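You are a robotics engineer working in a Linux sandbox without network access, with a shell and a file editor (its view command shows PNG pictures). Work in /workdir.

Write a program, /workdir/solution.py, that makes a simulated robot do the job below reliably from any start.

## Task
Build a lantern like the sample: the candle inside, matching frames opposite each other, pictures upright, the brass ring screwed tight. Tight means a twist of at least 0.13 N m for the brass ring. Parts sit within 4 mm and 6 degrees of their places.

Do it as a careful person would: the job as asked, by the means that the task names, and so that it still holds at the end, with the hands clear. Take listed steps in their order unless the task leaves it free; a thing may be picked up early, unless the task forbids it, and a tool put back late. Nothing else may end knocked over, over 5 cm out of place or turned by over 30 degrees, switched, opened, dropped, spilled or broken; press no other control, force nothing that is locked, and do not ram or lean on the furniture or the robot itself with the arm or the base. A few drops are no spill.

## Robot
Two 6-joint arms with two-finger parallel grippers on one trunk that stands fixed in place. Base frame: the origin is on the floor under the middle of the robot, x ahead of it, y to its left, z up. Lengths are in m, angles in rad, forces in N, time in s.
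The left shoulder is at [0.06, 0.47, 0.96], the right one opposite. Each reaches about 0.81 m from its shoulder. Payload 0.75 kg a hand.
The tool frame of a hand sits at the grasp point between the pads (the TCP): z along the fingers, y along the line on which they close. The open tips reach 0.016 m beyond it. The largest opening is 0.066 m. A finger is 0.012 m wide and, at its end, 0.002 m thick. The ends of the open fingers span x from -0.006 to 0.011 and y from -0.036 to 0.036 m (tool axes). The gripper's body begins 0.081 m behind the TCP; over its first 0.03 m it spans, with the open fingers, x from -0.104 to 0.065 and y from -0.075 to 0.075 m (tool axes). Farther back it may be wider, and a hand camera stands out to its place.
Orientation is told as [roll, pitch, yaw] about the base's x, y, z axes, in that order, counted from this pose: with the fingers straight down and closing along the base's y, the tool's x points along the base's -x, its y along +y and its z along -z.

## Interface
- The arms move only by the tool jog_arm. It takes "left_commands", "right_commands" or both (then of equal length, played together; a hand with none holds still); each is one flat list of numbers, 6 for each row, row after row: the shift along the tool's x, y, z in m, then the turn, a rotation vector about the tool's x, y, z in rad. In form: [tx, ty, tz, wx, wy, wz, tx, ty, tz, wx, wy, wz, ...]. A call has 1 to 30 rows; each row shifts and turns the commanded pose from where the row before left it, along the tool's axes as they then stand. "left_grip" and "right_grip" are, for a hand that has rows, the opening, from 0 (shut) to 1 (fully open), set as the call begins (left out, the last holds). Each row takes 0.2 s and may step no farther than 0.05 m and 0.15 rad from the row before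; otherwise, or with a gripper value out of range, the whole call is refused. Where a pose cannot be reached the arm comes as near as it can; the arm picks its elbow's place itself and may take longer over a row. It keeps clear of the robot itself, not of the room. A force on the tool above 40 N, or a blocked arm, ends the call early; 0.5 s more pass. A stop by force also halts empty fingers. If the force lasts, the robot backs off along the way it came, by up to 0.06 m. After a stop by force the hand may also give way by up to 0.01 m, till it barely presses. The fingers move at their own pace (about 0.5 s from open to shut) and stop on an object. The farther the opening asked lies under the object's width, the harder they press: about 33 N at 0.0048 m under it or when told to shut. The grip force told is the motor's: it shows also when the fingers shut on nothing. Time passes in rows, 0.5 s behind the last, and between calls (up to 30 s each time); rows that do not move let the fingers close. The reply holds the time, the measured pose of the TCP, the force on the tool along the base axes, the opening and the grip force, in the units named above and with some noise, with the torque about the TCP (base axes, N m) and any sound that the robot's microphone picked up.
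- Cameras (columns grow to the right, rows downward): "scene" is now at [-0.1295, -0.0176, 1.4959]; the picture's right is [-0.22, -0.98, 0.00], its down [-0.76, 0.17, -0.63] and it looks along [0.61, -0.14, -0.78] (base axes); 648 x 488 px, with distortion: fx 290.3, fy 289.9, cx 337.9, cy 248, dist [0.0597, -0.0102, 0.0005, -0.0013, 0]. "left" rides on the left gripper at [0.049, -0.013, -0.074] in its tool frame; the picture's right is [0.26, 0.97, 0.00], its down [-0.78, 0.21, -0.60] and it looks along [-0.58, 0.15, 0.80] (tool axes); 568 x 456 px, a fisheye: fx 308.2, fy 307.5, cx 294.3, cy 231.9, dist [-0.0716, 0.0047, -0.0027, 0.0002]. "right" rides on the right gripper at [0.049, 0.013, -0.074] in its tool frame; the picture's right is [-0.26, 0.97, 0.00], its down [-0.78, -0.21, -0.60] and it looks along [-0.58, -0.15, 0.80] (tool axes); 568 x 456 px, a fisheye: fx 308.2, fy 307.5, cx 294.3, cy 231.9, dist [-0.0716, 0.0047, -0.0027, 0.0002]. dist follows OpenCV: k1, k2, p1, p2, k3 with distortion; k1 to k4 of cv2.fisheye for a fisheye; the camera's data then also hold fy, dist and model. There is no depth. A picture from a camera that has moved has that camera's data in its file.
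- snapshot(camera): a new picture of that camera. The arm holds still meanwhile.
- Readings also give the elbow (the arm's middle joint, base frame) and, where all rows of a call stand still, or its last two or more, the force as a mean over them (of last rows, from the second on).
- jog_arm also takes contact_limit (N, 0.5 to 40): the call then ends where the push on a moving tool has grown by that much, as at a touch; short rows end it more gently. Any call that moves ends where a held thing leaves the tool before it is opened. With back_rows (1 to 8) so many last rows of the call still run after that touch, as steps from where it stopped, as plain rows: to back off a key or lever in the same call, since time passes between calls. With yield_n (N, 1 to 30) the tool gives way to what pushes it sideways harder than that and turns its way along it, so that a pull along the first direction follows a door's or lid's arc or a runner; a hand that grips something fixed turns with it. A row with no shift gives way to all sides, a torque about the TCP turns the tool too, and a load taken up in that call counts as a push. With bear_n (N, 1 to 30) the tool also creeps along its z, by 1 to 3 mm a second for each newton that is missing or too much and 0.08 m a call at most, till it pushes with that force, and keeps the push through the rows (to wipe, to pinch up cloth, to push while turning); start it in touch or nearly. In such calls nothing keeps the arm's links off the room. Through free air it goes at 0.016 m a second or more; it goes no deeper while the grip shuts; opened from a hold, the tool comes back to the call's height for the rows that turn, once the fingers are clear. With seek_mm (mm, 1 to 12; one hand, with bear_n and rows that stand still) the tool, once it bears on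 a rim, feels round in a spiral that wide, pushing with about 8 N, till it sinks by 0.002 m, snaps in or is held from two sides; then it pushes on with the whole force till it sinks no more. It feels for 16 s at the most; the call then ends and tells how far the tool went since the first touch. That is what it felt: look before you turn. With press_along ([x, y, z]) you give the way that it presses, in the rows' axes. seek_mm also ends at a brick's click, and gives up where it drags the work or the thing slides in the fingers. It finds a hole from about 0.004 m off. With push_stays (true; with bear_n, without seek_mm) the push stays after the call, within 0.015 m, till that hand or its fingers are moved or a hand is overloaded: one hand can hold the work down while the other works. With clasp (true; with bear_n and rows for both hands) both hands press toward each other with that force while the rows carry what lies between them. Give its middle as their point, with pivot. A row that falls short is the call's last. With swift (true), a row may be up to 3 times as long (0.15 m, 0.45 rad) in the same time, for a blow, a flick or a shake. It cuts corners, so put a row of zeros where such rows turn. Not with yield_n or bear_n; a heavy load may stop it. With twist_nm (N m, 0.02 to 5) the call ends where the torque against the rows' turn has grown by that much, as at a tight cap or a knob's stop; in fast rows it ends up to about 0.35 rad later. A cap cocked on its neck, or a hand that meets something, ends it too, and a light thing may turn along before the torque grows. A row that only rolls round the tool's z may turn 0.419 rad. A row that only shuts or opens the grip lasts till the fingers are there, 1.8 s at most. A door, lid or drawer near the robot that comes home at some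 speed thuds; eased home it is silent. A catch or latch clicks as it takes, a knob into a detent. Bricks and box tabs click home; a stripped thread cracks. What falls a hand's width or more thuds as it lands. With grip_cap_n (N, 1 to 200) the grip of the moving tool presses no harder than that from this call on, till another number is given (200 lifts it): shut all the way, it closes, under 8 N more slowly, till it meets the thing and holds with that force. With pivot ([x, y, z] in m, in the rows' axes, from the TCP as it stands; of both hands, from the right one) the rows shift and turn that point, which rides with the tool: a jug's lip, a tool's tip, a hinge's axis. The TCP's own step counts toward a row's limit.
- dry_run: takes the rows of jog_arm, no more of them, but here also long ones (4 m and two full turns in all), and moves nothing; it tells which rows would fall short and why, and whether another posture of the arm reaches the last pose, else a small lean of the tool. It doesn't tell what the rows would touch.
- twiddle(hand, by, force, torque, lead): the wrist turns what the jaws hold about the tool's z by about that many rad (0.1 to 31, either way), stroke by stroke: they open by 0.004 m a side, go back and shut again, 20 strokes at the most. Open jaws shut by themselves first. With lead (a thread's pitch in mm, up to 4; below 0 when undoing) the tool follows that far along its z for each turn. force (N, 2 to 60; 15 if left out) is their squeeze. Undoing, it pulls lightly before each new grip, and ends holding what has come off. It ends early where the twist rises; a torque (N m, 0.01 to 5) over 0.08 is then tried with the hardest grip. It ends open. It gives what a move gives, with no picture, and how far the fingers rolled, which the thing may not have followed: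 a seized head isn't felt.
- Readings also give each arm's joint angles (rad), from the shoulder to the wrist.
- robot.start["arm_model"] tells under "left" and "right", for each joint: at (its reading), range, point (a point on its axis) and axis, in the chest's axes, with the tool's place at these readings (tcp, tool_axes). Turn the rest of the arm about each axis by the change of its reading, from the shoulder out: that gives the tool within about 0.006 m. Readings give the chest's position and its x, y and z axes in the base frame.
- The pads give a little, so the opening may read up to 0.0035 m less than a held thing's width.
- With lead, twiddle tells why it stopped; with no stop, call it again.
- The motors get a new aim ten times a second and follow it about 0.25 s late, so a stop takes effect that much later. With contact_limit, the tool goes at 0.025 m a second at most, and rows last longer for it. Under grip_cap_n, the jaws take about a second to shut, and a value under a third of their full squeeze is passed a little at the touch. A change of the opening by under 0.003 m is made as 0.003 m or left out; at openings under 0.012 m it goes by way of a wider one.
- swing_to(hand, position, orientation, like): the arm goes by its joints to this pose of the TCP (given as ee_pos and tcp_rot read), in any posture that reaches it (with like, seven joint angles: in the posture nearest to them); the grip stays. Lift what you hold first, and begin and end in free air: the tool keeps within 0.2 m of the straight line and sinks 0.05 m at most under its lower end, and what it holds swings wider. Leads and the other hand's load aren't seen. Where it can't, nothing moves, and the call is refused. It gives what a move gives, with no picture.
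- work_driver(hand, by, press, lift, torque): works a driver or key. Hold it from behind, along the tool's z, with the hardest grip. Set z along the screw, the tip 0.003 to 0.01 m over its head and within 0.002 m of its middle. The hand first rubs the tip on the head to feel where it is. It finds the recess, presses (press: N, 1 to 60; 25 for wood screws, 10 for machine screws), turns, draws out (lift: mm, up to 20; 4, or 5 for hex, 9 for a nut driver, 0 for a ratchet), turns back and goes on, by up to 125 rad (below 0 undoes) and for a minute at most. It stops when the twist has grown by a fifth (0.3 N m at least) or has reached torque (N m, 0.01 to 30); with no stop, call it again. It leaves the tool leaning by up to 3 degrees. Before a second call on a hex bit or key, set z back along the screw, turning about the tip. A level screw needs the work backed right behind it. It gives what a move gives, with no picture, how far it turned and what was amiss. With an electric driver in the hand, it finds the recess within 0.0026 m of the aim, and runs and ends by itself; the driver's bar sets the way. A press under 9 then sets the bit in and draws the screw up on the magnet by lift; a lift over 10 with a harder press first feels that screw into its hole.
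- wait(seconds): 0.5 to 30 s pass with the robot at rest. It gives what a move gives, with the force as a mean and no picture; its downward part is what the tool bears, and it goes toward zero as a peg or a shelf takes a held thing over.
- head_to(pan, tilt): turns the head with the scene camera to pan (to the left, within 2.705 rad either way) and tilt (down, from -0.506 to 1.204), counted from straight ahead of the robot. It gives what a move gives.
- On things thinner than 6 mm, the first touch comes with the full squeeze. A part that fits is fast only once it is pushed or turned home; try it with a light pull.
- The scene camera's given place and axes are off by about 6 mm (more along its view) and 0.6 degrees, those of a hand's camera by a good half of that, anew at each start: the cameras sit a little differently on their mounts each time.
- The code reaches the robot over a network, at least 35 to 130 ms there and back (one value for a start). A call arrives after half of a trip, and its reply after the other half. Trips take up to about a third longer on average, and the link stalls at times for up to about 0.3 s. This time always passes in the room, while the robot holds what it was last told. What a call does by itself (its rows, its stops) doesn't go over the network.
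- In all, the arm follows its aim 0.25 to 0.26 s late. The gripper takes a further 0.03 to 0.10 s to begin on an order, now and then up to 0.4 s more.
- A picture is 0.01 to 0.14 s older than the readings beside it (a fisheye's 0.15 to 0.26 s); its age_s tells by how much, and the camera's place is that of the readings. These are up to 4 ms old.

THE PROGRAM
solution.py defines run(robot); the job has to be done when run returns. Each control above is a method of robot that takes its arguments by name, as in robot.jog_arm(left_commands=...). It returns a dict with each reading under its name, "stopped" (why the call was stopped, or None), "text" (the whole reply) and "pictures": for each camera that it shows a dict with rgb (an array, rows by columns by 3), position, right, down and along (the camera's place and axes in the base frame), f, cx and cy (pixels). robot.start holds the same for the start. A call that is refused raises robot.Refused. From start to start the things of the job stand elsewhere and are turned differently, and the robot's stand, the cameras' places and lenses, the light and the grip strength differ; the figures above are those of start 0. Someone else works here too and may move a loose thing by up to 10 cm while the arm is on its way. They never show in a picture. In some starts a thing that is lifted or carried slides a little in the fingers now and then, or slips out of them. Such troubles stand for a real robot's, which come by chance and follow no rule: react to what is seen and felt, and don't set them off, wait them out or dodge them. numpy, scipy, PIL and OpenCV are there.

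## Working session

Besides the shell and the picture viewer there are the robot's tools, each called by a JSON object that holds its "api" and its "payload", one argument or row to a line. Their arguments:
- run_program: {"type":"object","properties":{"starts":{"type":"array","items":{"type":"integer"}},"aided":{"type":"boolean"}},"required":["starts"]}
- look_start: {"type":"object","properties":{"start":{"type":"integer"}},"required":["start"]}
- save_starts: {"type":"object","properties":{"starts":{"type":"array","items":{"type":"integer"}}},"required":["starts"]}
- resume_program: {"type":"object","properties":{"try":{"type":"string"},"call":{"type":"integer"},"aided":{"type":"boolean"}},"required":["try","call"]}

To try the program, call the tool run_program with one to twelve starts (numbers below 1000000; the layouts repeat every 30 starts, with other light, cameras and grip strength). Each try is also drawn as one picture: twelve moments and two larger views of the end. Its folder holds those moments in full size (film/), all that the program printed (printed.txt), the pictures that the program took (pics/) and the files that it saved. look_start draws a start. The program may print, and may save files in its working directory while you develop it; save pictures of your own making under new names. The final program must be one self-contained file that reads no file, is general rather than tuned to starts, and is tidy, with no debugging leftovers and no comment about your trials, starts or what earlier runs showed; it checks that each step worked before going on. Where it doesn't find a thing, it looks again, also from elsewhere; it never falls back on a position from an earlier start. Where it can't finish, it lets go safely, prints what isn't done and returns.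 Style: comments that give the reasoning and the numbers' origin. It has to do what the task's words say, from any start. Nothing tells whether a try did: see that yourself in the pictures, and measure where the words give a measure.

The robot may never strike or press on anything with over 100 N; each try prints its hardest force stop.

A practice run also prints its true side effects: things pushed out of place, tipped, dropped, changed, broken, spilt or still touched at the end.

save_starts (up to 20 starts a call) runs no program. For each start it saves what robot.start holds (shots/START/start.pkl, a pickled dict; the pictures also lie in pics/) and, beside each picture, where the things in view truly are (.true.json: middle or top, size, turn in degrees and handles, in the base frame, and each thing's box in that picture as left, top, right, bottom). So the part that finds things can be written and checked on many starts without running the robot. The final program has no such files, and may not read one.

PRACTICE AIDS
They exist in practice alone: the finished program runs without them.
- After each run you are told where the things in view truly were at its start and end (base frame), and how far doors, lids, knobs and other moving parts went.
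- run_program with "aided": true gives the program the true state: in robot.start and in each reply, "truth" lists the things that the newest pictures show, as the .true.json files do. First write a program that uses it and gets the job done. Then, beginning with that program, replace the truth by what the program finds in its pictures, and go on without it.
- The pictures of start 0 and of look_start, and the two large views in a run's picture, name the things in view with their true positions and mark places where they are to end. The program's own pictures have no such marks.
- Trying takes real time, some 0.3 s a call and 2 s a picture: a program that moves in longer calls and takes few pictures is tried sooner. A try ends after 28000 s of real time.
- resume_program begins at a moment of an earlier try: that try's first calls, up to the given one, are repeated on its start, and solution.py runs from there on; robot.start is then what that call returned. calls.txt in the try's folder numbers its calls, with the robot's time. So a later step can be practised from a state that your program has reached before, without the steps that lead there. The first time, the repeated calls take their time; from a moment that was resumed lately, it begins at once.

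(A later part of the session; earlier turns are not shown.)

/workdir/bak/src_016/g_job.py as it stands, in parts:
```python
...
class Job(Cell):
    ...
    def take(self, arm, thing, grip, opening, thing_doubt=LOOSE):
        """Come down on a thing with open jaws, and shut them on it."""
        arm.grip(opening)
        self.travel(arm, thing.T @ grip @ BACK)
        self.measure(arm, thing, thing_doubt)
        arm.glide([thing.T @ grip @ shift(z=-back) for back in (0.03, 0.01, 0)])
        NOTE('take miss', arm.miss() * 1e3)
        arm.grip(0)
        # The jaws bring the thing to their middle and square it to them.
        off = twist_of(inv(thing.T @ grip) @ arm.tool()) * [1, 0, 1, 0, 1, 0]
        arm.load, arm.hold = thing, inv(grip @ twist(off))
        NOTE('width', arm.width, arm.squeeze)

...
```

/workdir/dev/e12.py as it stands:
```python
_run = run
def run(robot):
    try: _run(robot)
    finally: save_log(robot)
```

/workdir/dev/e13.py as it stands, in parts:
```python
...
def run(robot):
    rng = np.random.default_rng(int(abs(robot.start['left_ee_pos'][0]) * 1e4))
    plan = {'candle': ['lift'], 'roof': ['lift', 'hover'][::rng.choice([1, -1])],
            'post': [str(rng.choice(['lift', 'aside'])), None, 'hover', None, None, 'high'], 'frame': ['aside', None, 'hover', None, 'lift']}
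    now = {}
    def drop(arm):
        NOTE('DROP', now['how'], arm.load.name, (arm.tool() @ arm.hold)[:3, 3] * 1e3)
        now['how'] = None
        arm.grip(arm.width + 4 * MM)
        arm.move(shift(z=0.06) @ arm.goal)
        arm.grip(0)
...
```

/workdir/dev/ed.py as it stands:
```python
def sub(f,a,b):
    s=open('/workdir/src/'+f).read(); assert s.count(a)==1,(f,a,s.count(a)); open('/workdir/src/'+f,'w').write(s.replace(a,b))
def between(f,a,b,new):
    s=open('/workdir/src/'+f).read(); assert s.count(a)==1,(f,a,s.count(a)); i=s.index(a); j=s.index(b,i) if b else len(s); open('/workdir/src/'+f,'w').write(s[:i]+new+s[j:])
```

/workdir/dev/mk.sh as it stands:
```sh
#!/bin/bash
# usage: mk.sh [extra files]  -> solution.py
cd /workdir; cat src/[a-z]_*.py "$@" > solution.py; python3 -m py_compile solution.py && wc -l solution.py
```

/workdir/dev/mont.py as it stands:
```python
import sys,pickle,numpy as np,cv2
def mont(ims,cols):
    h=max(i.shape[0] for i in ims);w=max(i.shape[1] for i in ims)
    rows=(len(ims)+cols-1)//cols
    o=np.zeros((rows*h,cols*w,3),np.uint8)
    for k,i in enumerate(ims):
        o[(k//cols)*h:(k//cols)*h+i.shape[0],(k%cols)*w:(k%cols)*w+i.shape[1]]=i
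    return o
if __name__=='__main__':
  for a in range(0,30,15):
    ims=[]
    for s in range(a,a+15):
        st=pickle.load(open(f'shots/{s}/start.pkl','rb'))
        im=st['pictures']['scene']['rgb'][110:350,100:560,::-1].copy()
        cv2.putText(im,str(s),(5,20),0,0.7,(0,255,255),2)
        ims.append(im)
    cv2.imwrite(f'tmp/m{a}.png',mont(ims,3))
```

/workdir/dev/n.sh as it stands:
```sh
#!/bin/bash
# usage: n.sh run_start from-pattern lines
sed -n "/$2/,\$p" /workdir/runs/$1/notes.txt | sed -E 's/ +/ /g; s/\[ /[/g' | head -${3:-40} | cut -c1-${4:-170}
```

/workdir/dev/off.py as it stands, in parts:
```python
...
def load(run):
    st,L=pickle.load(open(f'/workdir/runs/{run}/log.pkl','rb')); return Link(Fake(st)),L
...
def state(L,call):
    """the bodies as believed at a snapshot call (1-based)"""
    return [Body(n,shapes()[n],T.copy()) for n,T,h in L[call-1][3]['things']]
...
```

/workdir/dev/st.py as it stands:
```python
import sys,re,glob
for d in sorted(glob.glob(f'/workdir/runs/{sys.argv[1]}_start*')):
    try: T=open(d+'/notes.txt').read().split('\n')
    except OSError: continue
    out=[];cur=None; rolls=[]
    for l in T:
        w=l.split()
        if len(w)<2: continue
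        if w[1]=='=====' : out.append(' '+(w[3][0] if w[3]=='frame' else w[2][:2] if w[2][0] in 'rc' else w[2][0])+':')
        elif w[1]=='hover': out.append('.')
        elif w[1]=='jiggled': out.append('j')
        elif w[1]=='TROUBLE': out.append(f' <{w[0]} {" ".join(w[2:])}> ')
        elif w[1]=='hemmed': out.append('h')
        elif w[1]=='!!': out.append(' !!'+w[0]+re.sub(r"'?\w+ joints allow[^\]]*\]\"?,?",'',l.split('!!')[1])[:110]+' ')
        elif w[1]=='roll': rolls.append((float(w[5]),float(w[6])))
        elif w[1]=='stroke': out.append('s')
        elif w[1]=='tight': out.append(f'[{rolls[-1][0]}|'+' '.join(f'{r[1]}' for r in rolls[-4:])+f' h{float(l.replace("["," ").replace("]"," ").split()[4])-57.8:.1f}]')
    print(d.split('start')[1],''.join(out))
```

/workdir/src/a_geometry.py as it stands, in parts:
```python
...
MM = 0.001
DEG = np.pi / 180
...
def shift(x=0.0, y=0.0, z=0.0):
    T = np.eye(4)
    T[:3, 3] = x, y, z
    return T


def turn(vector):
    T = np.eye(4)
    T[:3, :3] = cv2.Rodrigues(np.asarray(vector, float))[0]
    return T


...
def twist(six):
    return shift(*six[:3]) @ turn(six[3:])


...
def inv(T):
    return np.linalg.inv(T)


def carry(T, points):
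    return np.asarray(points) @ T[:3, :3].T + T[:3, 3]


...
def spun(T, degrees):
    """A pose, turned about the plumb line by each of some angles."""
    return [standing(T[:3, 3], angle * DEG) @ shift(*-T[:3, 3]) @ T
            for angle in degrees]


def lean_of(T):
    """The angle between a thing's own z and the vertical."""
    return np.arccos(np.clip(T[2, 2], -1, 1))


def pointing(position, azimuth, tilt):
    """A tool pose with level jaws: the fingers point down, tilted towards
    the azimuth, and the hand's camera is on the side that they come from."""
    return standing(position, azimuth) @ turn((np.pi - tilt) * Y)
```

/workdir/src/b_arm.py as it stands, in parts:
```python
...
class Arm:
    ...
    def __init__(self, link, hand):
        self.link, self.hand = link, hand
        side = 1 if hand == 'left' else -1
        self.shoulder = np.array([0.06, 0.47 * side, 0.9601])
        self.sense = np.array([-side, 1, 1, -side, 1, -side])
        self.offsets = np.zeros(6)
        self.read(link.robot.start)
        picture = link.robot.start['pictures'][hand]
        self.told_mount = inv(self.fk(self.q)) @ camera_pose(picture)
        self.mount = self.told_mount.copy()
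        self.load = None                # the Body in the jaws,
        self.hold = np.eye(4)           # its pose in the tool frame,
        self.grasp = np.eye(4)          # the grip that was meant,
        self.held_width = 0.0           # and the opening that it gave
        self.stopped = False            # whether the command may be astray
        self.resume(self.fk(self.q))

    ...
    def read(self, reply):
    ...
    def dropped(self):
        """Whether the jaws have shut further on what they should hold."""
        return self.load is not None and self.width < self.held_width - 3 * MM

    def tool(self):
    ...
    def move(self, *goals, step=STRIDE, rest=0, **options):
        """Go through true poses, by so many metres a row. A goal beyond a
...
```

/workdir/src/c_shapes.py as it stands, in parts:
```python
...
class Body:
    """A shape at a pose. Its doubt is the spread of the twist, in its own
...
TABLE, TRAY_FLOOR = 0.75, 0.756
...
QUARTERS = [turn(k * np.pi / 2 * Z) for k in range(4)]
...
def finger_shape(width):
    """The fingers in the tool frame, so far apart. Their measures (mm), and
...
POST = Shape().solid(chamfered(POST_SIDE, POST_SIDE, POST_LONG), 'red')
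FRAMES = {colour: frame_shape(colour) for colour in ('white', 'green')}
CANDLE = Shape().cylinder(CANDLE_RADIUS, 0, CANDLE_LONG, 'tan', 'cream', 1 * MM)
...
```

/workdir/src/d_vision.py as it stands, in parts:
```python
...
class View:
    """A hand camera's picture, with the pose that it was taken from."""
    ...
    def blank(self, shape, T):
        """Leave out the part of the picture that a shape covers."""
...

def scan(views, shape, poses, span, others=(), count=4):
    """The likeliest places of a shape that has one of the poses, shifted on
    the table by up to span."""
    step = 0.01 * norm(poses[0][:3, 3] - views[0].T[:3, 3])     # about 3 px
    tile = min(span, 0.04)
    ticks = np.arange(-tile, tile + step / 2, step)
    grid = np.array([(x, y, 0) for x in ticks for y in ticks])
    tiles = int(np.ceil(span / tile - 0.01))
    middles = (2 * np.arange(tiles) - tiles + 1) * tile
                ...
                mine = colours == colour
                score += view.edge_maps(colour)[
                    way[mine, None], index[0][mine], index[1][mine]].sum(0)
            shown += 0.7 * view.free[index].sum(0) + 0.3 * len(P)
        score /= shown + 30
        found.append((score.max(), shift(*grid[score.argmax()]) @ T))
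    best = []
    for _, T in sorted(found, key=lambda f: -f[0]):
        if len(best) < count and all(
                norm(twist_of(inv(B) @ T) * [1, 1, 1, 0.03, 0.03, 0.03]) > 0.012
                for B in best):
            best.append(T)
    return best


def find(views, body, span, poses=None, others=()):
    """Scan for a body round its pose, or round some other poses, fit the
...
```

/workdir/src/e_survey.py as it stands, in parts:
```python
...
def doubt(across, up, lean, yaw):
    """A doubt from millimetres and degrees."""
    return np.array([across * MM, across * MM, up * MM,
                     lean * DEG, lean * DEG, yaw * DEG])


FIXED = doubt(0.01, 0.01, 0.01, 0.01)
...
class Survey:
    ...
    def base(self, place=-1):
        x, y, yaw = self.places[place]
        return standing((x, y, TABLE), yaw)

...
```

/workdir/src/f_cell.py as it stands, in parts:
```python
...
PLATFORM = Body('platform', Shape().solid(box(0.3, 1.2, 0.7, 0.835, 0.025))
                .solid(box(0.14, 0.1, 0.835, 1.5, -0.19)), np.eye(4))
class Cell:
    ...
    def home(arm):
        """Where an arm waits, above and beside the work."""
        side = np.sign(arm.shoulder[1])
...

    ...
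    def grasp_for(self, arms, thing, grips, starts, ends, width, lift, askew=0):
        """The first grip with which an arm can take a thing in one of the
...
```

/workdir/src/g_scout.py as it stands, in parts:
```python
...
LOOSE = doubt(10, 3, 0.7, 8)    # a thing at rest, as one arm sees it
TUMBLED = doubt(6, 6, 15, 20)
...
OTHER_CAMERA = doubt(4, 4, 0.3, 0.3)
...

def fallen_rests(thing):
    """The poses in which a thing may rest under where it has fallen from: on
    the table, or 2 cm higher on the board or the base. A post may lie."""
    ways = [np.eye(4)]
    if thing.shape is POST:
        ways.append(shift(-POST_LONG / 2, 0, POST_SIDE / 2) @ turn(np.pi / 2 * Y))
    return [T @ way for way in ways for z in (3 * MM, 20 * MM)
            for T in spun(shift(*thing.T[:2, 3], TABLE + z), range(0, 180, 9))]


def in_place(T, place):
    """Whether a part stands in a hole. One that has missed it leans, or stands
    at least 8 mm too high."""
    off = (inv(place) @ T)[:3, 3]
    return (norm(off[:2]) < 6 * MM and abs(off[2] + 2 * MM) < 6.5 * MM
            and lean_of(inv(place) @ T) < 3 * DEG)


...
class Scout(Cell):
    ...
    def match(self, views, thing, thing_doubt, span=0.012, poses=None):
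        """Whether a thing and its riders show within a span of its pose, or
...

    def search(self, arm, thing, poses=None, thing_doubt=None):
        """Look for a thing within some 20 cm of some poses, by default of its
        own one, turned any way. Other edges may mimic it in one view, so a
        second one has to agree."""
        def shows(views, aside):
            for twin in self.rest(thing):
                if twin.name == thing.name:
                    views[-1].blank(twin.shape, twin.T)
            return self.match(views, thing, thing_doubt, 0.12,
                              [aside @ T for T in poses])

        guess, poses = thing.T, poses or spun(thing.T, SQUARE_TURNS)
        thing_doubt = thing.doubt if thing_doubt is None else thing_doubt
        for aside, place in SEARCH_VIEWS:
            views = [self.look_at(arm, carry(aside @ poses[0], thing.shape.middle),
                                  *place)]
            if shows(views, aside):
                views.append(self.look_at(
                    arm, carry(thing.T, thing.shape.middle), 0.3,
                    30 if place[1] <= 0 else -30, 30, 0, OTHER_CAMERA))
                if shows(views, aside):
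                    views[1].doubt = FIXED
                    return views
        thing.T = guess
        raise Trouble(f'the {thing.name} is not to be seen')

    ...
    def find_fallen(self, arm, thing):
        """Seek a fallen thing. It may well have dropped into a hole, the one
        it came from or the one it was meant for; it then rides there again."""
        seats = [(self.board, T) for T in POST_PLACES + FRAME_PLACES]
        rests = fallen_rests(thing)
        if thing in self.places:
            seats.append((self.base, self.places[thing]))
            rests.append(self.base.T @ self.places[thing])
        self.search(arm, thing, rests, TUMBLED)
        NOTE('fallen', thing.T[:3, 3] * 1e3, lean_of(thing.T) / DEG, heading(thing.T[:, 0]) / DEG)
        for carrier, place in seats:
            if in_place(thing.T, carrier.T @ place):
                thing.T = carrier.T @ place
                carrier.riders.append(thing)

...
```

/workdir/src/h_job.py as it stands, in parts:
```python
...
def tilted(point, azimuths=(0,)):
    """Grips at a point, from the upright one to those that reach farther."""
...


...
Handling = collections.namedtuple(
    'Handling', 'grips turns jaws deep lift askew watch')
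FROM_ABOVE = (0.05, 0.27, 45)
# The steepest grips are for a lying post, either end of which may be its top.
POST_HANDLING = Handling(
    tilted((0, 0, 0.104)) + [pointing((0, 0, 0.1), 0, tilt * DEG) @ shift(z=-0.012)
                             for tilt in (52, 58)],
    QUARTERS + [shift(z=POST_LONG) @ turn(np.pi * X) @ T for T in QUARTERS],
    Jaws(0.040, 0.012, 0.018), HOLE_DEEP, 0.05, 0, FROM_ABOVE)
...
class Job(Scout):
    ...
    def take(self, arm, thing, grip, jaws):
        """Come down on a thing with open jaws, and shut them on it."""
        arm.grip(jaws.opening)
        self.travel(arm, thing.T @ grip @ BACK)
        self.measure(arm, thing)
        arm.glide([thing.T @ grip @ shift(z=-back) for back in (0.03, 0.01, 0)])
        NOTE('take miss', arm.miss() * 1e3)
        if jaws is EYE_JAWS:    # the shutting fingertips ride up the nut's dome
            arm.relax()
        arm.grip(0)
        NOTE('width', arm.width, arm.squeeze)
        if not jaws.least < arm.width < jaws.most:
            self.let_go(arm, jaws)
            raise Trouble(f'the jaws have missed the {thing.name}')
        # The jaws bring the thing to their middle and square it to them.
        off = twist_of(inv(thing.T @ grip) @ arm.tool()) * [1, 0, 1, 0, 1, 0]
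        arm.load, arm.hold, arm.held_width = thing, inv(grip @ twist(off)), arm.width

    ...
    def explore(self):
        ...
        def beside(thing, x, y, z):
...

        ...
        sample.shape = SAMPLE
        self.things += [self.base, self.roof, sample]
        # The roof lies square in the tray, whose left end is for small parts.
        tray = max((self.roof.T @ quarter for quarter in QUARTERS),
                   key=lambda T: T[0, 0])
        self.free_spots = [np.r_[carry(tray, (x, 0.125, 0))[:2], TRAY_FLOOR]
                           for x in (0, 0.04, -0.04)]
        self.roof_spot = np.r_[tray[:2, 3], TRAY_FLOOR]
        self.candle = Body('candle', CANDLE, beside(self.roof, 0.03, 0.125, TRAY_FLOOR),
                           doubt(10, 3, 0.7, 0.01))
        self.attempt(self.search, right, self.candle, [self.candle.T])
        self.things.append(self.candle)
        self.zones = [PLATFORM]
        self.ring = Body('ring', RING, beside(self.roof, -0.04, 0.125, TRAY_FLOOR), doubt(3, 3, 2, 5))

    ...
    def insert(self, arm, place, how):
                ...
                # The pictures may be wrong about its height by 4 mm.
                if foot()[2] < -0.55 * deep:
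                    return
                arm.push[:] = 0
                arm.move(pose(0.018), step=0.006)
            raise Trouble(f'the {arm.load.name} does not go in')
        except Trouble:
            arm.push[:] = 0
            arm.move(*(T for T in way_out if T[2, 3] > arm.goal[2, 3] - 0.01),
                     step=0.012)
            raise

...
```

```bash
cd /workdir && for s in 105 113 115 116; do echo == $s; grep -n "DROP\|fallen\|TROUBLE\|match post\|match candle\|=====\|final" runs/023_start$s/notes.txt | sed -E 's/^[0-9]+://; s/ +/ /g' | sed -n '2,26p' | cut -c1-110; done; ls runs/023_start113/pics | grep png | tail -8 | tr '\n' ' '; ls runs/023_start113/film
```

```text
== 105
[70] match candle 0.73 [ 369.17 -169.89 755.85]
[85] ===== candle right tilt 0 0
[89] match candle 0.67 [-0.18 -1.16 0.64 -5.91 3.97 0. ]
[94] DROP lift candle [ 370.25 -170.59 775.12]
[97] TROUBLE dropped on purpose
[103] match candle 0.32 [ 354.22 -279.83 773.14]
[106] match candle 0.71 [ 372.17 -170.89 754.09]
[109] match candle 0.73 [ 371.88 -170.77 753.73]
[109] fallen [ 371.88 -170.77 753.73] 0.4222654510476207 91.53768962403595
[110] ===== candle right tilt 0 0
[114] match candle 0.64 [-0.93 1.39 3.06 -4.48 3.86 0. ]
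[143] final candle 0.7 [ 0.02 0.43 0.04 1.81 -0.67 1.27]
[154] ===== post left tilt 10 0
[159] match post 0.79 [-0.05 0.07 -0.03 1.27 -0.53 0.06]
[165] DROP aside post [255.58 167.55 783.27]
[168] TROUBLE dropped on purpose
[174] match post 0.71 [256.76 167.62 768.84]
[177] match post 0.79 [256.95 167.39 768.05]
[177] fallen [256.95 167.39 768.05] 0.21245913832135854 175.46464749111226
[178] ===== post left tilt 10 0
[182] match post 0.83 [-0.09 -0.51 0.94 3.52 -3.84 36.54]
[211] final post 0.84 [ 0.18 -0.26 -0.68 -5.19 1.26 1.26]
[211] ===== post left tilt 0 0
[216] match post 0.75 [ 0.11 0.19 -0.01 0.54 0.29 0.06]
[229] DROP hover post [270.43 -3.82 794.44]
== 113
[69] match candle 0.7 [ 379.85 -123.42 755.46]
[84] ===== candle right tilt 10 0
[88] match candle 0.66 [ 0.02 -0.49 -0.44 -6.44 9.52 0. ]
[93] DROP lift candle [ 378.95 -124.58 774.36]
[96] TROUBLE dropped on purpose
[102] match candle 0.36 [ 343.23 -244.93 770.79]
[105] match candle 0.72 [ 381.52 -123.95 754.27]
[108] match candle 0.73 [ 381.45 -123.81 753.97]
[108] fallen [ 381.45 -123.81 753.97] 0.4613614417280664 44.64179546412306
[109] ===== candle right tilt 10 0
[113] match candle 0.64 [-0.45 0.5 0.75 -5.8 6.18 0. ]
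[142] final candle 0.65 [-0.42 0.19 -0. 7.45 4.3 0.65]
[153] ===== post left tilt 10 0
[158] match post 0.8 [ 0.12 -0.11 -0.01 -1.69 -0.54 0.07]
[164] DROP aside post [265.26 252.49 780.68]
[167] TROUBLE dropped on purpose
[173] match post 0.68 [155.54 234.74 779.99]
[176] match post 0.58 [157.63 236.48 783.4 ]
[176] fallen [157.63 236.48 783.4 ] 97.7483075529037 -135.87714395940813
[177] TROUBLE no hand can get at the post
[177] TROUBLE no hand can get at the post
[177] TROUBLE no hand can get at the post
[177] TROUBLE no hand can get at the post
== 115
[70] match candle 0.72 [ 385.14 -145.88 755.15]
[85] ===== candle right tilt 0 0
[89] match candle 0.68 [ 0.15 1.87 -0.62 -5.49 6.92 0. ]
[94] DROP lift candle [ 383.12 -146.6 771.36]
[97] TROUBLE dropped on purpose
[103] match candle 0.41 [ 345.27 -266.62 771.01]
[106] match candle 0.77 [ 380.69 -147.7 752.87]
[109] match candle 0.79 [ 380.77 -147.67 752.61]
[109] fallen [ 380.77 -147.67 752.61] 0.736688402746133 170.09170278845667
[110] ===== candle right tilt 0 0
[114] match candle 0.59 [-1.03 1.63 1.44 -3.82 3.47 0. ]
[144] final candle 0.67 [ 1.05 -0.34 -0.16 5.26 -2.83 0.51]
[155] ===== post left tilt 10 0
[160] match post 0.73 [-0.24 0.1 -0.08 1.42 -0.74 -0.12]
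[166] DROP aside post [274.29 173.27 781.18]
[169] TROUBLE dropped on purpose
[175] match post 0.4 [272.75 169.6 759.95]
[178] match post 0.21 [257.49 175.64 778.44]
[181] match post 0.42 [263.64 178.67 780.61]
[184] match post 0.28 [266.73 173.49 762.08]
[187] match post 0.46 [266.19 133.21 778.34]
[190] match post 0.32 [258.47 168.81 761.37]
[193] match post 0.39 [283.65 214.83 752.29]
[193] TROUBLE the left arm finds no place to look from
[197] match post 0.45 [271.64 170.77 778.37]
== 116
[71] match candle 0.66 [ 347.14 -170.42 756.04]
[86] ===== candle right tilt 0 0
[90] match candle 0.66 [ 0.31 0.1 0.28 -3.21 6.95 -0. ]
[95] DROP lift candle [ 346.59 -172.15 773.74]
[98] TROUBLE dropped on purpose
[104] match candle 0.69 [ 346.94 -172.17 755.08]
[107] match candle 0.69 [ 346.77 -172.12 754.91]
[107] fallen [ 346.77 -172.12 754.91] 1.007055606275433 14.36594402802615
[108] ===== candle right tilt 0 0
[112] match candle 0.65 [ 0.09 0.21 1.12 -9.86 3.7 0. ]
[152] final candle 0.67 [-0.39 -0.11 -0.23 9.12 -2.7 3.3 ]
[163] ===== post left tilt 10 0
[168] match post 0.75 [-0.11 0.08 -0.04 1.28 -0.72 0.05]
[174] DROP aside post [266.93 169.62 783.95]
[177] TROUBLE dropped on purpose
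[183] match post 0.69 [266.96 169.17 768.45]
[186] match post 0.84 [267.08 168.69 768.06]
[186] fallen [267.08 168.69 768.06] 0.26713565112516924 92.85675940375539
[187] ===== post left tilt 10 0
[191] match post 0.8 [ 0.04 0.78 -0.07 3.89 2.23 32.78]
[220] final post 0.85 [-0.54 -0.27 -0.26 4.01 0.79 -5.62]
[220] ===== post left tilt 0 0
[225] match post 0.74 [ 0.24 0.24 -0.01 1.4 0.58 0.11]
[238] DROP hover post [272.93 -3.59 793.53]
167_right.png 169_left.png 175_right.png 178_right.png 182_right.png 187_left.png 204_left.png 207_left.png 00_0s.png
01_19s.png
02_42s.png
03_62s.png
04_84s.png
05_101s.png
06_124s.png
07_148s.png
08_179s.png
09_210s.png
10_249s.png
11_281s.png
```

```bash
cd /workdir && python3 -c "
import cv2,numpy as np,glob
a=[cv2.imread(f) for f in ['runs/023_start113/pics/182_right.png','runs/023_start113/pics/187_left.png']]
" ; cat > tmp/v8.py <<'E'
exec(open('/workdir/dev/off.py').read())
ims=[]
for spec in sys.argv[1:]:
    run,c=spec.split(':'); link,L=load(run); r=L[int(c)-1]; ims.append(r[2]['pictures'][r[1]['camera']]['rgb'][20:380,44:524,::-1])
while len(ims)%3: ims.append(ims[0]*0)
cv2.imwrite('/workdir/tmp/a.png',np.vstack([np.hstack(ims[i:i+3]) for i in range(0,len(ims),3)]))
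E
python3 tmp/v8.py 023_start113:173 023_start113:176 023_start115:175 023_start115:178 023_start115:181 023_start115:187
```

```text
(no output)
```

View /workdir/tmp/a.png

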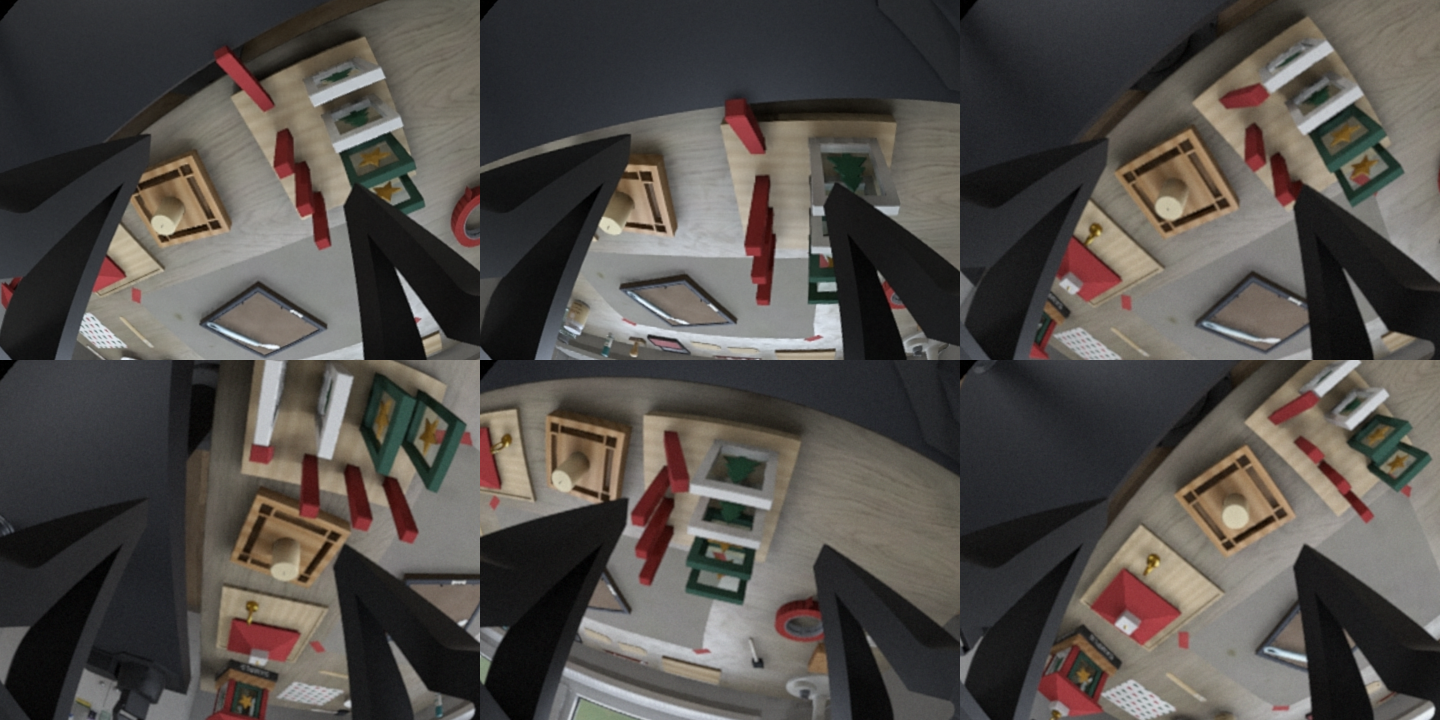

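```bash
cd /workdir && cat > tmp/e.py <<'E'
exec(open('/workdir/dev/ed.py').read())
F,G,H='f_cell.py','g_scout.py','h_job.py'
between(G,"def fallen_rests","def in_place",'''def fallen_rests(thing):
    """The poses in which a thing may rest under where it has fallen from: on
    the table, or 2 cm higher on the board or the base. A post or a frame may
    lean on something, or lie."""
    slender = thing.shape in (POST, *FRAMES.values())
    return [T @ turn(lean * DEG * X) for z in (5 * MM, 20 * MM)
            for T in spun(shift(*thing.T[:2, 3], TABLE + z), range(0, 360, 10))
            for lean in range(0, 91 if slender else 1, 15)]


''')
sub(G,"def search(self, arm, thing, poses=None, thing_doubt=None):","def search(self, arm, thing, poses=None, thing_doubt=LOOSE, span=0.12):")
sub(G,"return self.match(views, thing, thing_doubt, 0.12,","return self.match(views, thing, thing_doubt, span,")
sub(G,"""        thing_doubt = thing.doubt if thing_doubt is None else thing_doubt
""","")
sub(G,"self.search(arm, thing, rests, TUMBLED)","self.search(arm, thing, rests, TUMBLED, 0.08)")
sub(H,"arm.move(*(T for T in way_out if T[2, 3] > arm.goal[2, 3] - 0.01),\n                     step=0.012)","above = [T for T in way_out if T[2, 3] > arm.goal[2, 3] - 0.01]\n            arm.move(arm.goal, *above, step=0.012)")
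sub(H,"""# The steepest grips are for a lying post, either end of which may be its top.
POST_HANDLING = Handling(
    tilted((0, 0, 0.104)) + [pointing((0, 0, 0.1), 0, tilt * DEG) @ shift(z=-0.012)
                             for tilt in (52, 58)],
""","""# A fallen post is taken with the fingertips, and lower down where its end
# rests on something. Either end may become its top.
POST_HANDLING = Handling(
    tilted((0, 0, 0.104))
    + [pointing((0, 0, height), 0, tilt * DEG) @ shift(z=-0.012)
       for height in (0.1, 0.075) for tilt in (20, 40, 52, 58)],
""")
sub(H,"""        self.candle = Body('candle', CANDLE, beside(self.roof, 0.03, 0.125, TRAY_FLOOR),
                           doubt(10, 3, 0.7, 0.01))
""","""        self.candle = Body('candle', CANDLE,
                           beside(self.roof, 0.03, 0.125, TRAY_FLOOR), LOOSE)
""")
E
python3 tmp/e.py; cat > tmp/f1.py <<'E'
exec(open('/workdir/dev/off.py').read())
def NOTE(*a): print(*a)
for run,calls,drop in (('023_start113',(173,176),(.265,.252,.78)),('023_start115',(175,178),(.274,.173,.78)),('023_start115',(175,181),(.274,.173,.78)),('023_start116',(183,186),(.267,.17,.78))):
    link,L=load(run); V=[]
    for c,d in zip(calls,(FIXED,OTHER_CAMERA)):
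        n,k,r,st=L[c-1]; h=k['camera']; e=st[h]; v=View(r['pictures'][h],e['tool']@e['mount'],d); v.blank(finger_shape(e['width']+2*MM),e['tool']); v.near=[PLATFORM]; V.append(v)
    B=state(L,calls[0]); p=[b for b in B if b.name=='post'][0]; rest=[b for b in B if b is not p]; p.T=shift(*drop); R=fallen_rests(p)
    for n in (1,2):
        for b in rest:
            if b.name=='post': V[n-1].blank(b.shape,b.T)
        t=time.time(); p.doubt=TUMBLED; find(V[:n],p,.08,R,rest); print(run,n,round(time.time()-t,1),round(p.support,2),carry(p.T,.058*Z)*1e3,lean_of(p.T)/DEG,p.T[:3,0],p.T[:3,1])
    if '116' not in run:
        J=Job(link.robot); J.things=B; J.base=[b for b in B if b.name=='base'][0]
        for a in J.link.arms: e=L[-1][3][a.hand]; a.offsets=e['off']; a.goal=J.home(a)
        how=POST_HANDLING; t=time.time()
        try:
            arm,g,s,e=J.grasp_for(J.link.arms,p,how.grips,[p.T@T for T in how.turns],[J.base.T@QUARTERS[3]@shift(.05,.05,.014)@T for T in how.turns],.04,.05); print(arm.hand,g[:3,3],np.arccos(-g[2,2])/DEG,np.arccos(-(s@g)[2,2])/DEG,time.time()-t)
        except Trouble as e: print(e,time.time()-t)
E
python3 tmp/f1.py
```

```text
023_start113 1 8.3 0.75 [225.83 253.51 810.09] 47.03430097761676 [-0.03 -1.    0.02] [ 0.68 -0.01  0.73]
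023_start113 2 17.4 0.8 [225.42 251.07 798.6 ] 47.38890404710787 [-0.04 -1.    0.01] [ 0.68 -0.02  0.74]
left [-0.01  0.    0.11] 40.000000000000014 7.411648220881324 0.05382728576660156
023_start115 1 8.8 0.51 [278.51 205.7  811.07] 18.116787073131846 [-0.98 -0.17 -0.04] [ 0.15 -0.94  0.31]
023_start115 2 16.9 0.77 [273.43 199.26 819.07] 24.912427632350607 [-1.   -0.03 -0.  ] [ 0.03 -0.91  0.42]
left [0.  0.  0.1] 10.000000000000012 34.91228620316761 0.012646198272705078
023_start115 1 8.6 0.51 [278.51 205.7  811.07] 18.116787073131846 [-0.98 -0.17 -0.04] [ 0.15 -0.94  0.31]
023_start115 2 17.0 0.76 [273.18 199.56 820.63] 24.592923095592838 [-1.   -0.04  0.  ] [ 0.04 -0.91  0.42]
left [0.  0.  0.1] 10.000000000000012 34.592895431071106 0.013045072555541992
023_start116 1 8.5 0.64 [268.74 166.31 813.85] 2.235800469164007 [-0.06  1.    0.04] [-1.   -0.06  0.02]
023_start116 2 17.6 0.58 [269.39 166.51 822.25] 1.9278166375286137 [-0.68 -0.74 -0.01] [ 0.73 -0.68  0.03]
```

```bash
cd /workdir && cat > tmp/e.py <<'E'
exec(open('/workdir/dev/ed.py').read())
D='d_vision.py'
sub(D,"def scan(views, shape, poses, span, others=(), count=4):","def scan(views, shape, poses, span, others=()):")
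sub(D,"if len(best) < count and all(","if len(best) < 4 + len(poses) // 25 and all(")
E
python3 tmp/e.py; python3 tmp/f1.py
```

```text
023_start113 1 8.6 0.75 [225.83 253.51 810.09] 47.03430097761676 [-0.03 -1.    0.02] [ 0.68 -0.01  0.73]
023_start113 2 17.3 0.8 [225.42 251.07 798.6 ] 47.38890404710787 [-0.04 -1.    0.01] [ 0.68 -0.02  0.74]
left [-0.01  0.    0.11] 40.000000000000014 7.411648220881324 0.052033424377441406
023_start115 1 8.9 0.71 [273.11 199.67 821.4 ] 24.68757531688517 [-1.   -0.03 -0.01] [ 0.02 -0.91  0.42]
023_start115 2 17.3 0.77 [273.42 199.23 819.05] 24.955013843925872 [-1.   -0.03 -0.  ] [ 0.03 -0.91  0.42]
left [0.  0.  0.1] 10.000000000000012 34.95484619755167 0.012732744216918945
023_start115 1 8.6 0.71 [273.11 199.67 821.4 ] 24.68757531688517 [-1.   -0.03 -0.01] [ 0.02 -0.91  0.42]
023_start115 2 17.2 0.76 [273.18 199.55 820.63] 24.588717835503218 [-1.   -0.04  0.  ] [ 0.04 -0.91  0.42]
left [0.  0.  0.1] 10.000000000000012 34.58869635544855 0.01309347152709961
023_start116 1 9.0 0.69 [267.13 168.58 826.08] 0.46741962375575397 [ 1.    0.07 -0.  ] [-0.07  1.    0.01]
023_start116 2 17.6 0.84 [267.14 168.46 826.12] 0.2629183233849093 [-1.   -0.05  0.  ] [ 0.05 -1.   -0.  ]
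```

```bash
cd /workdir && sed -i "s/plan = {'candle': \['lift'\]/plan = {'candle': []/" dev/e13.py && dev/mk.sh dev/dbg.py dev/e13.py
```

```text
2150 solution.py
```

{"api": "run_program", "payload": {
  "starts": [105,113,115,116]
}}

```text
start 105: the program ran to its end; ended at 499 s after 213 calls; force stops 0; side effects: lantern post0 on the floor; picture: runs/024_start105/film.png
truly, at the start (base frame, m): lantern base middle [0.332, 0.008, 0.763], turned 77.0 degrees; square post middle [0.256, 0.171, 0.815], turned -94.0 degrees; tree frame middle [0.262, 0.263, 0.814], turned -94.0 degrees; square post middle [0.308, 0.167, 0.815], turned -94.0 degrees; tree frame middle [0.314, 0.26, 0.814], turned -94.0 degrees; square post middle [0.36, 0.164, 0.815], turned -94.0 degrees; star frame middle [0.366, 0.256, 0.814], turned -94.0 degrees; square post middle [0.411, 0.16, 0.815], turned -94.0 degrees; star frame middle [0.418, 0.253, 0.814], turned -94.0 degrees; cream candle middle [0.371, -0.173, 0.786], turned -50.0 degrees; lantern roof middle [0.357, -0.286, 0.789], turned -88.0 degrees; brass ring middle [0.312, -0.163, 0.78], turned -88.0 degrees; slotted board middle [0.337, 0.223, 0.759], turned -94.0 degrees; masking tape scrap middle [0.493, 0.271, 0.752], turned -155.0 degrees; lantern parts tray middle [0.355, -0.246, 0.755], turned -88.0 degrees; masking tape scrap middle [0.476, -0.268, 0.751], turned 131.0 degrees
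truly, at the end (base frame, m): lantern base middle [0.332, 0.035, 0.763], turned 79.0 degrees; tree frame middle [0.262, 0.263, 0.814], turned -94.0 degrees; square post middle [0.308, 0.167, 0.815], turned -94.0 degrees; tree frame middle [0.314, 0.26, 0.814], turned -94.0 degrees; square post middle [0.36, 0.164, 0.815], turned -94.0 degrees; star frame middle [0.366, 0.256, 0.814], turned -94.0 degrees; square post middle [0.411, 0.16, 0.815], turned -94.0 degrees; star frame middle [0.418, 0.253, 0.814], turned -94.0 degrees; cream candle middle [0.331, 0.035, 0.794], turned -40.0 degrees; lantern roof middle [0.357, -0.286, 0.789], turned -88.0 degrees; brass ring middle [0.312, -0.163, 0.78], turned -88.0 degrees; sample lantern middle [0.366, -0.508, 0.877], turned -107.0 degrees; slotted board middle [0.337, 0.223, 0.759], turned -94.0 degrees; lantern parts tray middle [0.355, -0.246, 0.755], turned -88.0 degrees; masking tape scrap middle [0.493, 0.271, 0.752], turned -155.0 degrees; masking tape scrap middle [0.476, -0.268, 0.751], turned 131.0 degrees
truly, parts that move: bottom left frame tab turns from 0 (shut) to 100 (open) degrees: 92 at the start, 92 to 92 on the way, 92 at the end; bottom right frame tab turns from 0 (shut) to 100 (open) degrees: -0 at the start, -0 to -0 on the way, -0 at the end
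Trying again: dropped on purpose.
Trying again: the left arm finds no place to look from.
Trying again: the left arm finds no place to look from.
Trying again: the left arm finds no place to look from.
Trying again: the left arm finds no place to look from.
Giving up: the left arm finds no place to look from. Not in place: 1 roof, 4 post, 2 white frame, 2 green frame

start 113: the program ran to its end; ended at 1216 s after 677 calls; force stops 0; side effects: none; picture: runs/024_start113/film.png
truly, at the start (base frame, m): lantern base middle [0.33, 0.023, 0.763], turned 170.0 degrees; square post middle [0.257, 0.254, 0.815], turned -92.0 degrees; tree frame middle [0.26, 0.347, 0.814], turned -92.0 degrees; square post middle [0.309, 0.252, 0.815], turned -92.0 degrees; tree frame middle [0.312, 0.345, 0.814], turned -92.0 degrees; square post middle [0.361, 0.25, 0.815], turned -92.0 degrees; star frame middle [0.364, 0.343, 0.814], turned -92.0 degrees; square post middle [0.413, 0.248, 0.815], turned -92.0 degrees; star frame middle [0.416, 0.341, 0.814], turned -92.0 degrees; cream candle middle [0.376, -0.12, 0.786], turned -88.0 degrees; lantern roof middle [0.341, -0.246, 0.789], turned -88.0 degrees; brass ring middle [0.296, -0.123, 0.78], turned -88.0 degrees; slotted board middle [0.337, 0.309, 0.759], turned -92.0 degrees; lantern parts tray middle [0.339, -0.206, 0.755], turned -88.0 degrees; masking tape scrap middle [0.493, 0.321, 0.752], turned -155.0 degrees; masking tape scrap middle [0.476, -0.218, 0.751], turned 131.0 degrees
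truly, at the end (base frame, m): lantern base middle [0.323, 0.06, 0.763], turned 174.0 degrees; tree frame middle [0.318, 0.01, 0.821], turned -5.0 degrees; square post middle [0.269, 0.015, 0.822], turned 175.0 degrees; tree frame middle [0.328, 0.109, 0.821], turned -6.0 degrees; square post middle [0.377, 0.105, 0.822], turned -96.0 degrees; star frame middle [0.373, 0.055, 0.821], turned -96.0 degrees; square post middle [0.278, 0.114, 0.822], turned 175.0 degrees; star frame middle [0.273, 0.064, 0.821], turned -96.0 degrees; cream candle middle [0.323, 0.059, 0.794], turned -63.0 degrees; lantern roof middle [0.324, 0.058, 0.905], turned -5.0 degrees; brass ring middle [0.296, -0.123, 0.78], turned -88.0 degrees; sample lantern middle [0.311, -0.446, 0.877], turned -75.0 degrees; slotted board middle [0.337, 0.309, 0.759], turned -92.0 degrees; lantern parts tray middle [0.339, -0.206, 0.755], turned -88.0 degrees; masking tape scrap middle [0.493, 0.321, 0.752], turned -155.0 degrees; masking tape scrap middle [0.476, -0.218, 0.751], turned 131.0 degrees
truly, parts that move: lower left frame tab turns from 0 (shut) to 100 (open) degrees: 92 at the start, 92 to 92 on the way, 92 at the end; bottom right frame tab turns from 0 (shut) to 100 (open) degrees: -0 at the start, -0 to -0 on the way, -0 at the end; bottom left frame tab turns from 0 (shut) to 100 (open) degrees: 92 at the start, 92 to 92 on the way, 92 at the end; lower right frame tab turns from 0 (shut) to 100 (open) degrees: -0 at the start, -0 to -0 on the way, -0 at the end
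Trying again: the base is not where it was.
Trying again: dropped on purpose.
Trying again: dropped on purpose.
Trying again: dropped on purpose.
Trying again: dropped on purpose.
Trying again: dropped on purpose.
Trying again: a pose is out of reach of the right arm.
Trying again: the base is not where it was.
Trying again: the base is not where it was.
The lantern is built.

start 115: the program ran to its end; ended at 685 s after 378 calls; force stops 0; side effects: none; picture: runs/024_start115/film.png
truly, at the start (base frame, m): lantern base middle [0.311, 0.023, 0.763], turned -167.0 degrees; square post middle [0.273, 0.175, 0.815], turned -88.0 degrees; tree frame middle [0.269, 0.268, 0.814], turned -88.0 degrees; square post middle [0.325, 0.177, 0.815], turned -88.0 degrees; tree frame middle [0.321, 0.27, 0.814], turned -88.0 degrees; square post middle [0.377, 0.179, 0.815], turned -88.0 degrees; star frame middle [0.373, 0.272, 0.814], turned -88.0 degrees; square post middle [0.429, 0.181, 0.815], turned -88.0 degrees; star frame middle [0.425, 0.274, 0.814], turned -88.0 degrees; cream candle middle [0.383, -0.145, 0.786], turned -90.0 degrees; lantern roof middle [0.344, -0.27, 0.789], turned -90.0 degrees; brass ring middle [0.303, -0.145, 0.78], turned -90.0 degrees; lantern parts tray middle [0.344, -0.23, 0.755], turned -90.0 degrees; masking tape scrap middle [0.476, -0.268, 0.751], turned 131.0 degrees; slotted board middle [0.349, 0.236, 0.759], turned -88.0 degrees; craft spatula middle [0.676, -0.094, 0.77], turned 26.0 degrees
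truly, at the end (base frame, m): lantern base middle [0.33, 0.036, 0.763], turned 171.0 degrees; square post middle [0.371, -0.02, 0.822], turned 171.0 degrees; tree frame middle [0.268, 0.268, 0.814], turned -88.0 degrees; square post middle [0.273, -0.005, 0.822], turned -99.0 degrees; tree frame middle [0.32, 0.27, 0.814], turned -88.0 degrees; square post middle [0.386, 0.079, 0.822], turned -99.0 degrees; star frame middle [0.393, 0.273, 0.818], turned -88.0 degrees; square post middle [0.288, 0.093, 0.822], turned 171.0 degrees; star frame middle [0.429, 0.274, 0.814], turned -88.0 degrees; cream candle middle [0.329, 0.036, 0.794], turned -74.0 degrees; lantern roof middle [0.344, -0.27, 0.789], turned -90.0 degrees; brass ring middle [0.303, -0.145, 0.78], turned -90.0 degrees; sample lantern middle [0.339, -0.513, 0.877], turned -104.0 degrees; slotted board middle [0.347, 0.236, 0.759], turned -88.0 degrees; lantern parts tray middle [0.344, -0.23, 0.755], turned -90.0 degrees; masking tape scrap middle [0.476, -0.268, 0.751], turned 131.0 degrees
truly, parts that move: bottom left frame tab turns from 0 (shut) to 100 (open) degrees: 92 at the start, 92 to 92 on the way, 92 at the end; bottom right frame tab turns from 0 (shut) to 100 (open) degrees: -0 at the start, -0 to -0 on the way, -0 at the end
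Trying again: dropped on purpose.
Trying again: dropped on purpose.
Trying again: dropped on purpose.
Trying again: the jaws have missed the green frame.
Trying again: the jaws have missed the green frame.
Trying again: the jaws have missed the green frame.
Trying again: the jaws have missed the green frame.
Giving up: the jaws have missed the green frame. Not in place: 1 roof, 2 white frame, 2 green frame

start 116: the program ran to its end; ended at 308 s after 173 calls; force stops 0; side effects: none; picture: runs/024_start116/film.png
truly, at the start (base frame, m): lantern base middle [0.374, -0.011, 0.763], turned 32.0 degrees; square post middle [0.273, 0.173, 0.815], turned -86.0 degrees; tree frame middle [0.267, 0.266, 0.814], turned -86.0 degrees; square post middle [0.325, 0.177, 0.815], turned -86.0 degrees; tree frame middle [0.319, 0.269, 0.814], turned -86.0 degrees; square post middle [0.377, 0.18, 0.815], turned -86.0 degrees; star frame middle [0.371, 0.273, 0.814], turned -86.0 degrees; square post middle [0.429, 0.183, 0.815], turned -86.0 degrees; star frame middle [0.423, 0.276, 0.814], turned -86.0 degrees; cream candle middle [0.35, -0.17, 0.786], turned 109.0 degrees; lantern roof middle [0.333, -0.31, 0.789], turned -88.0 degrees; brass ring middle [0.289, -0.187, 0.78], turned -88.0 degrees; lantern parts tray middle [0.332, -0.27, 0.755], turned -88.0 degrees; slotted board middle [0.347, 0.236, 0.759], turned -86.0 degrees; masking tape scrap middle [0.476, -0.268, 0.751], turned 131.0 degrees; masking tape scrap middle [0.493, 0.271, 0.752], turned -155.0 degrees
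truly, at the end (base frame, m): lantern base middle [0.335, 0.036, 0.763], turned 80.0 degrees; square post middle [0.32, 0.195, 0.776], turned -65.0 degrees; tree frame middle [0.267, 0.266, 0.814], turned -86.0 degrees; square post middle [0.325, 0.177, 0.815], turned -86.0 degrees; tree frame middle [0.319, 0.27, 0.814], turned -86.0 degrees; square post middle [0.377, 0.18, 0.815], turned -86.0 degrees; star frame middle [0.371, 0.273, 0.814], turned -86.0 degrees; square post middle [0.429, 0.183, 0.815], turned -86.0 degrees; star frame middle [0.423, 0.276, 0.814], turned -86.0 degrees; cream candle middle [0.335, 0.035, 0.794], turned 122.0 degrees; lantern roof middle [0.333, -0.31, 0.789], turned -88.0 degrees; brass ring middle [0.341, -0.203, 0.78], turned -89.0 degrees; sample lantern middle [0.375, -0.527, 0.877], turned -68.0 degrees; slotted board middle [0.347, 0.236, 0.759], turned -86.0 degrees; lantern parts tray middle [0.332, -0.27, 0.755], turned -88.0 degrees; masking tape scrap middle [0.493, 0.271, 0.752], turned -155.0 degrees
truly, parts that move: bottom right frame tab turns from 0 (shut) to 100 (open) degrees: -0 at the start, -0 to -0 on the way, -0 at the end; lower right frame tab turns from 0 (shut) to 100 (open) degrees: -0 at the start, -0 to -0 on the way, -0 at the end; bottom left frame tab turns from 0 (shut) to 100 (open) degrees: 92 at the start, 92 to 92 on the way, 92 at the end
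Trying again: dropped on purpose.
Trying again: no hand can get at the post.
Trying again: no hand can get at the post.
Trying again: no hand can get at the post.
Trying again: no hand can get at the post.
Giving up: no hand can get at the post. Not in place: 1 roof, 4 post, 2 white frame, 2 green frame
```

```bash
cd /workdir && python3 dev/st.py 024 | cut -c1-900; dev/n.sh 024_start113 '===== roof' 70 150; dev/n.sh 024_start115 'DROP aside green' 22 130
```

```text
105  ca:.j p: !![146] jog_arm [" 'heard: thud']  <[146] dropped on purpose>  <[164] the left arm finds no place to look from>  <[180] the left arm finds no place to look from>  <[196] the left arm finds no place to look from>  <[212] the left arm finds no place to look from> 
113  <[73] the base is not where it was>  ca:. p: <[156] dropped on purpose>  p:. p: <[221] dropped on purpose>  p:.j p:. f: <[323] dropped on purpose>  f:.j f: <[409] dropped on purpose>  f:.j f: <[479] dropped on purpose>  f:. f:. ro: <[603] a pose is out of reach of the right arm>  <[613] the base is not where it was>  <[639] the base is not where it was> .
115  ca:. p: <[143] dropped on purpose>  p:. p: <[210] dropped on purpose>  p:. p:.j. f: <[320] dropped on purpose>  f: <[340] the jaws have missed the green frame>  f: <[352] the jaws have missed the green frame>  f: <[364] the jaws have missed the green frame>  f: <[376] the jaws have missed the green frame> 
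116  ca:.j. p: <[163] dropped on purpose>  <[173] no hand can get at the post>  <[173] no hand can get at the post>  <[173] no hand can get at the post>  <[173] no hand can get at the post> 
[583] ===== roof right tilt 15 0
[587] match roof 0.91 [0.85 -0.73 1.67 8.29 -2.71 -0.29]
[590] take miss [3.04 -0.11 -0.01 4.95 6.25 -3.76]
[591] width 0.0355 32.5
[592] lifted [-1.73 -0.34 -2.86] [0. -1. -7.8]
[595] watch False
[599] sight 0.88 [-0.41 -0.7 1.46 -2.94 -15.57 4.82] 0.65 [0.87 0.67 1.21 -1.51 -3.56 8.05] [np.float64(0.65)]
[601] DROP hover roof [330.62 56.49 894.04]
[603] TROUBLE a pose is out of reach of the right arm
[608] watch False
[613] TROUBLE the base is not where it was
[619] match base 0.08 [423.45 48.3 750.85]
[622] match base 0.47 [329.79 56. 747.04]
[625] match base 0.49 [329.79 56.35 748.64]
[628] watch False
[632] sight 0.9 [-0.87 -2.43 -34.85 6.39 -0.09 6.91] 0.41 [8.01 -5.6 2.89 -5.48 1.15 24.42] [np.float64(0.53)]
[639] TROUBLE the base is not where it was
[645] match base 0.27 [319.34 90.07 752.14]
[648] match base 0.47 [329.46 56.07 747.51]
[651] match base 0.51 [329.5 56.16 748.63]
[654] watch False
[658] sight 0.14 [0.46 -0.35 -1.42 0.29 20.6 6.76] 0.42 [-13.21 10.19 -2.47 -0.89 -2.18 2.29] [np.float64(0.42)]
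[664] sight 0.37 [0.57 0.13 5.7 4.91 -12. 3.14] 0.56 [19.79 -29.01 -7.82 0.03 -1.24 0.1 ] [np.float64(0.55)]
[667] hover 0 [-0.48 -0.45 1.24 3.51 1.8 -3.76]
[668] try [-1.03 -0.52 -5.67 -1.32 3.28 6.01]
[669] try [-0.12 -0.57 -10.69 -1.94 2.99 5.62]
[675] sight 0.91 [17.63 3.38 12.15 8.97 0.16 -2.17] 0.56 [-5.06 18.19 10.78 -2.09 2.53 1.04] [np.float64(0.55)]
[675] final roof 0.91 [-0.83 -1.21 1.37 5.2 -1.97 -3.21]
[317] DROP aside green frame [370.63 275.76 779.54]
[320] TROUBLE dropped on purpose
[326] match green frame 0.67 [369.76 276.64 778.64]
[329] match green frame 0.64 [370.04 276.32 777.35]
[329] fallen [370.04 276.32 777.35] 39.18666776149785 93.73209356835154
[330] ===== green frame left tilt 10 -1
[334] match green frame 0.45 [-0.11 -2.75 0.97 -4.94 -1.56 -66.38]
[337] take miss [-1.19 0.42 4.81 5.94 3.83 -1.78]
[338] width 0.0144 25.2
[340] TROUBLE the jaws have missed the green frame
[342] ===== green frame left tilt 10 -1
[346] match green frame 0.47 [3.08 -0.82 -0.53 -6.91 0.12 1.49]
[349] take miss [-0.03 -1. 0.17 -3.34 -2.43 0.71]
[350] width 0.0209 25.1
[352] TROUBLE the jaws have missed the green frame
[354] ===== green frame left tilt 10 -1
[358] match green frame 0.53 [3.79 2.48 -3.86 19.66 -5.27 -4.55]
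[361] take miss [1.49 0.05 0.86 3.87 -1.96 -5.48]
[362] width 0.0223 24.8
[364] TROUBLE the jaws have missed the green frame
[366] ===== green frame left tilt 10 -1
[370] match green frame 0.49 [-3.8 -1.51 3.25 -7.13 6.91 2.66]
```

```bash
cd /workdir && cat > tmp/e.py <<'E'
exec(open('/workdir/dev/ed.py').read())
B,F,G,H='b_arm.py','f_cell.py','g_scout.py','h_job.py'
sub(B,"""        \"\"\"Whether the jaws have shut further on what they should hold.\"\"\"
        return self.load is not None and self.width < self.held_width - 3 * MM
""","""        \"\"\"Whether the jaws that should hold something have shut on nothing.\"\"\"
        return self.load is not None and self.width < 2 * MM
""")
sub(B,"""        self.grasp = np.eye(4)          # the grip that was meant,
        self.held_width = 0.0           # and the opening that it gave
""","""        self.grasp = np.eye(4)          # and the grip that was meant
""")
sub(H,"arm.load, arm.hold, arm.held_width = thing, inv(grip @ twist(off)), arm.width","arm.load, arm.hold = thing, inv(grip @ twist(off))")
E
python3 tmp/e.py; grep -n held_width src/* dev/*.py | head; dev/mk.sh dev/dbg.py dev/e12.py
```

```text
2120 solution.py
```

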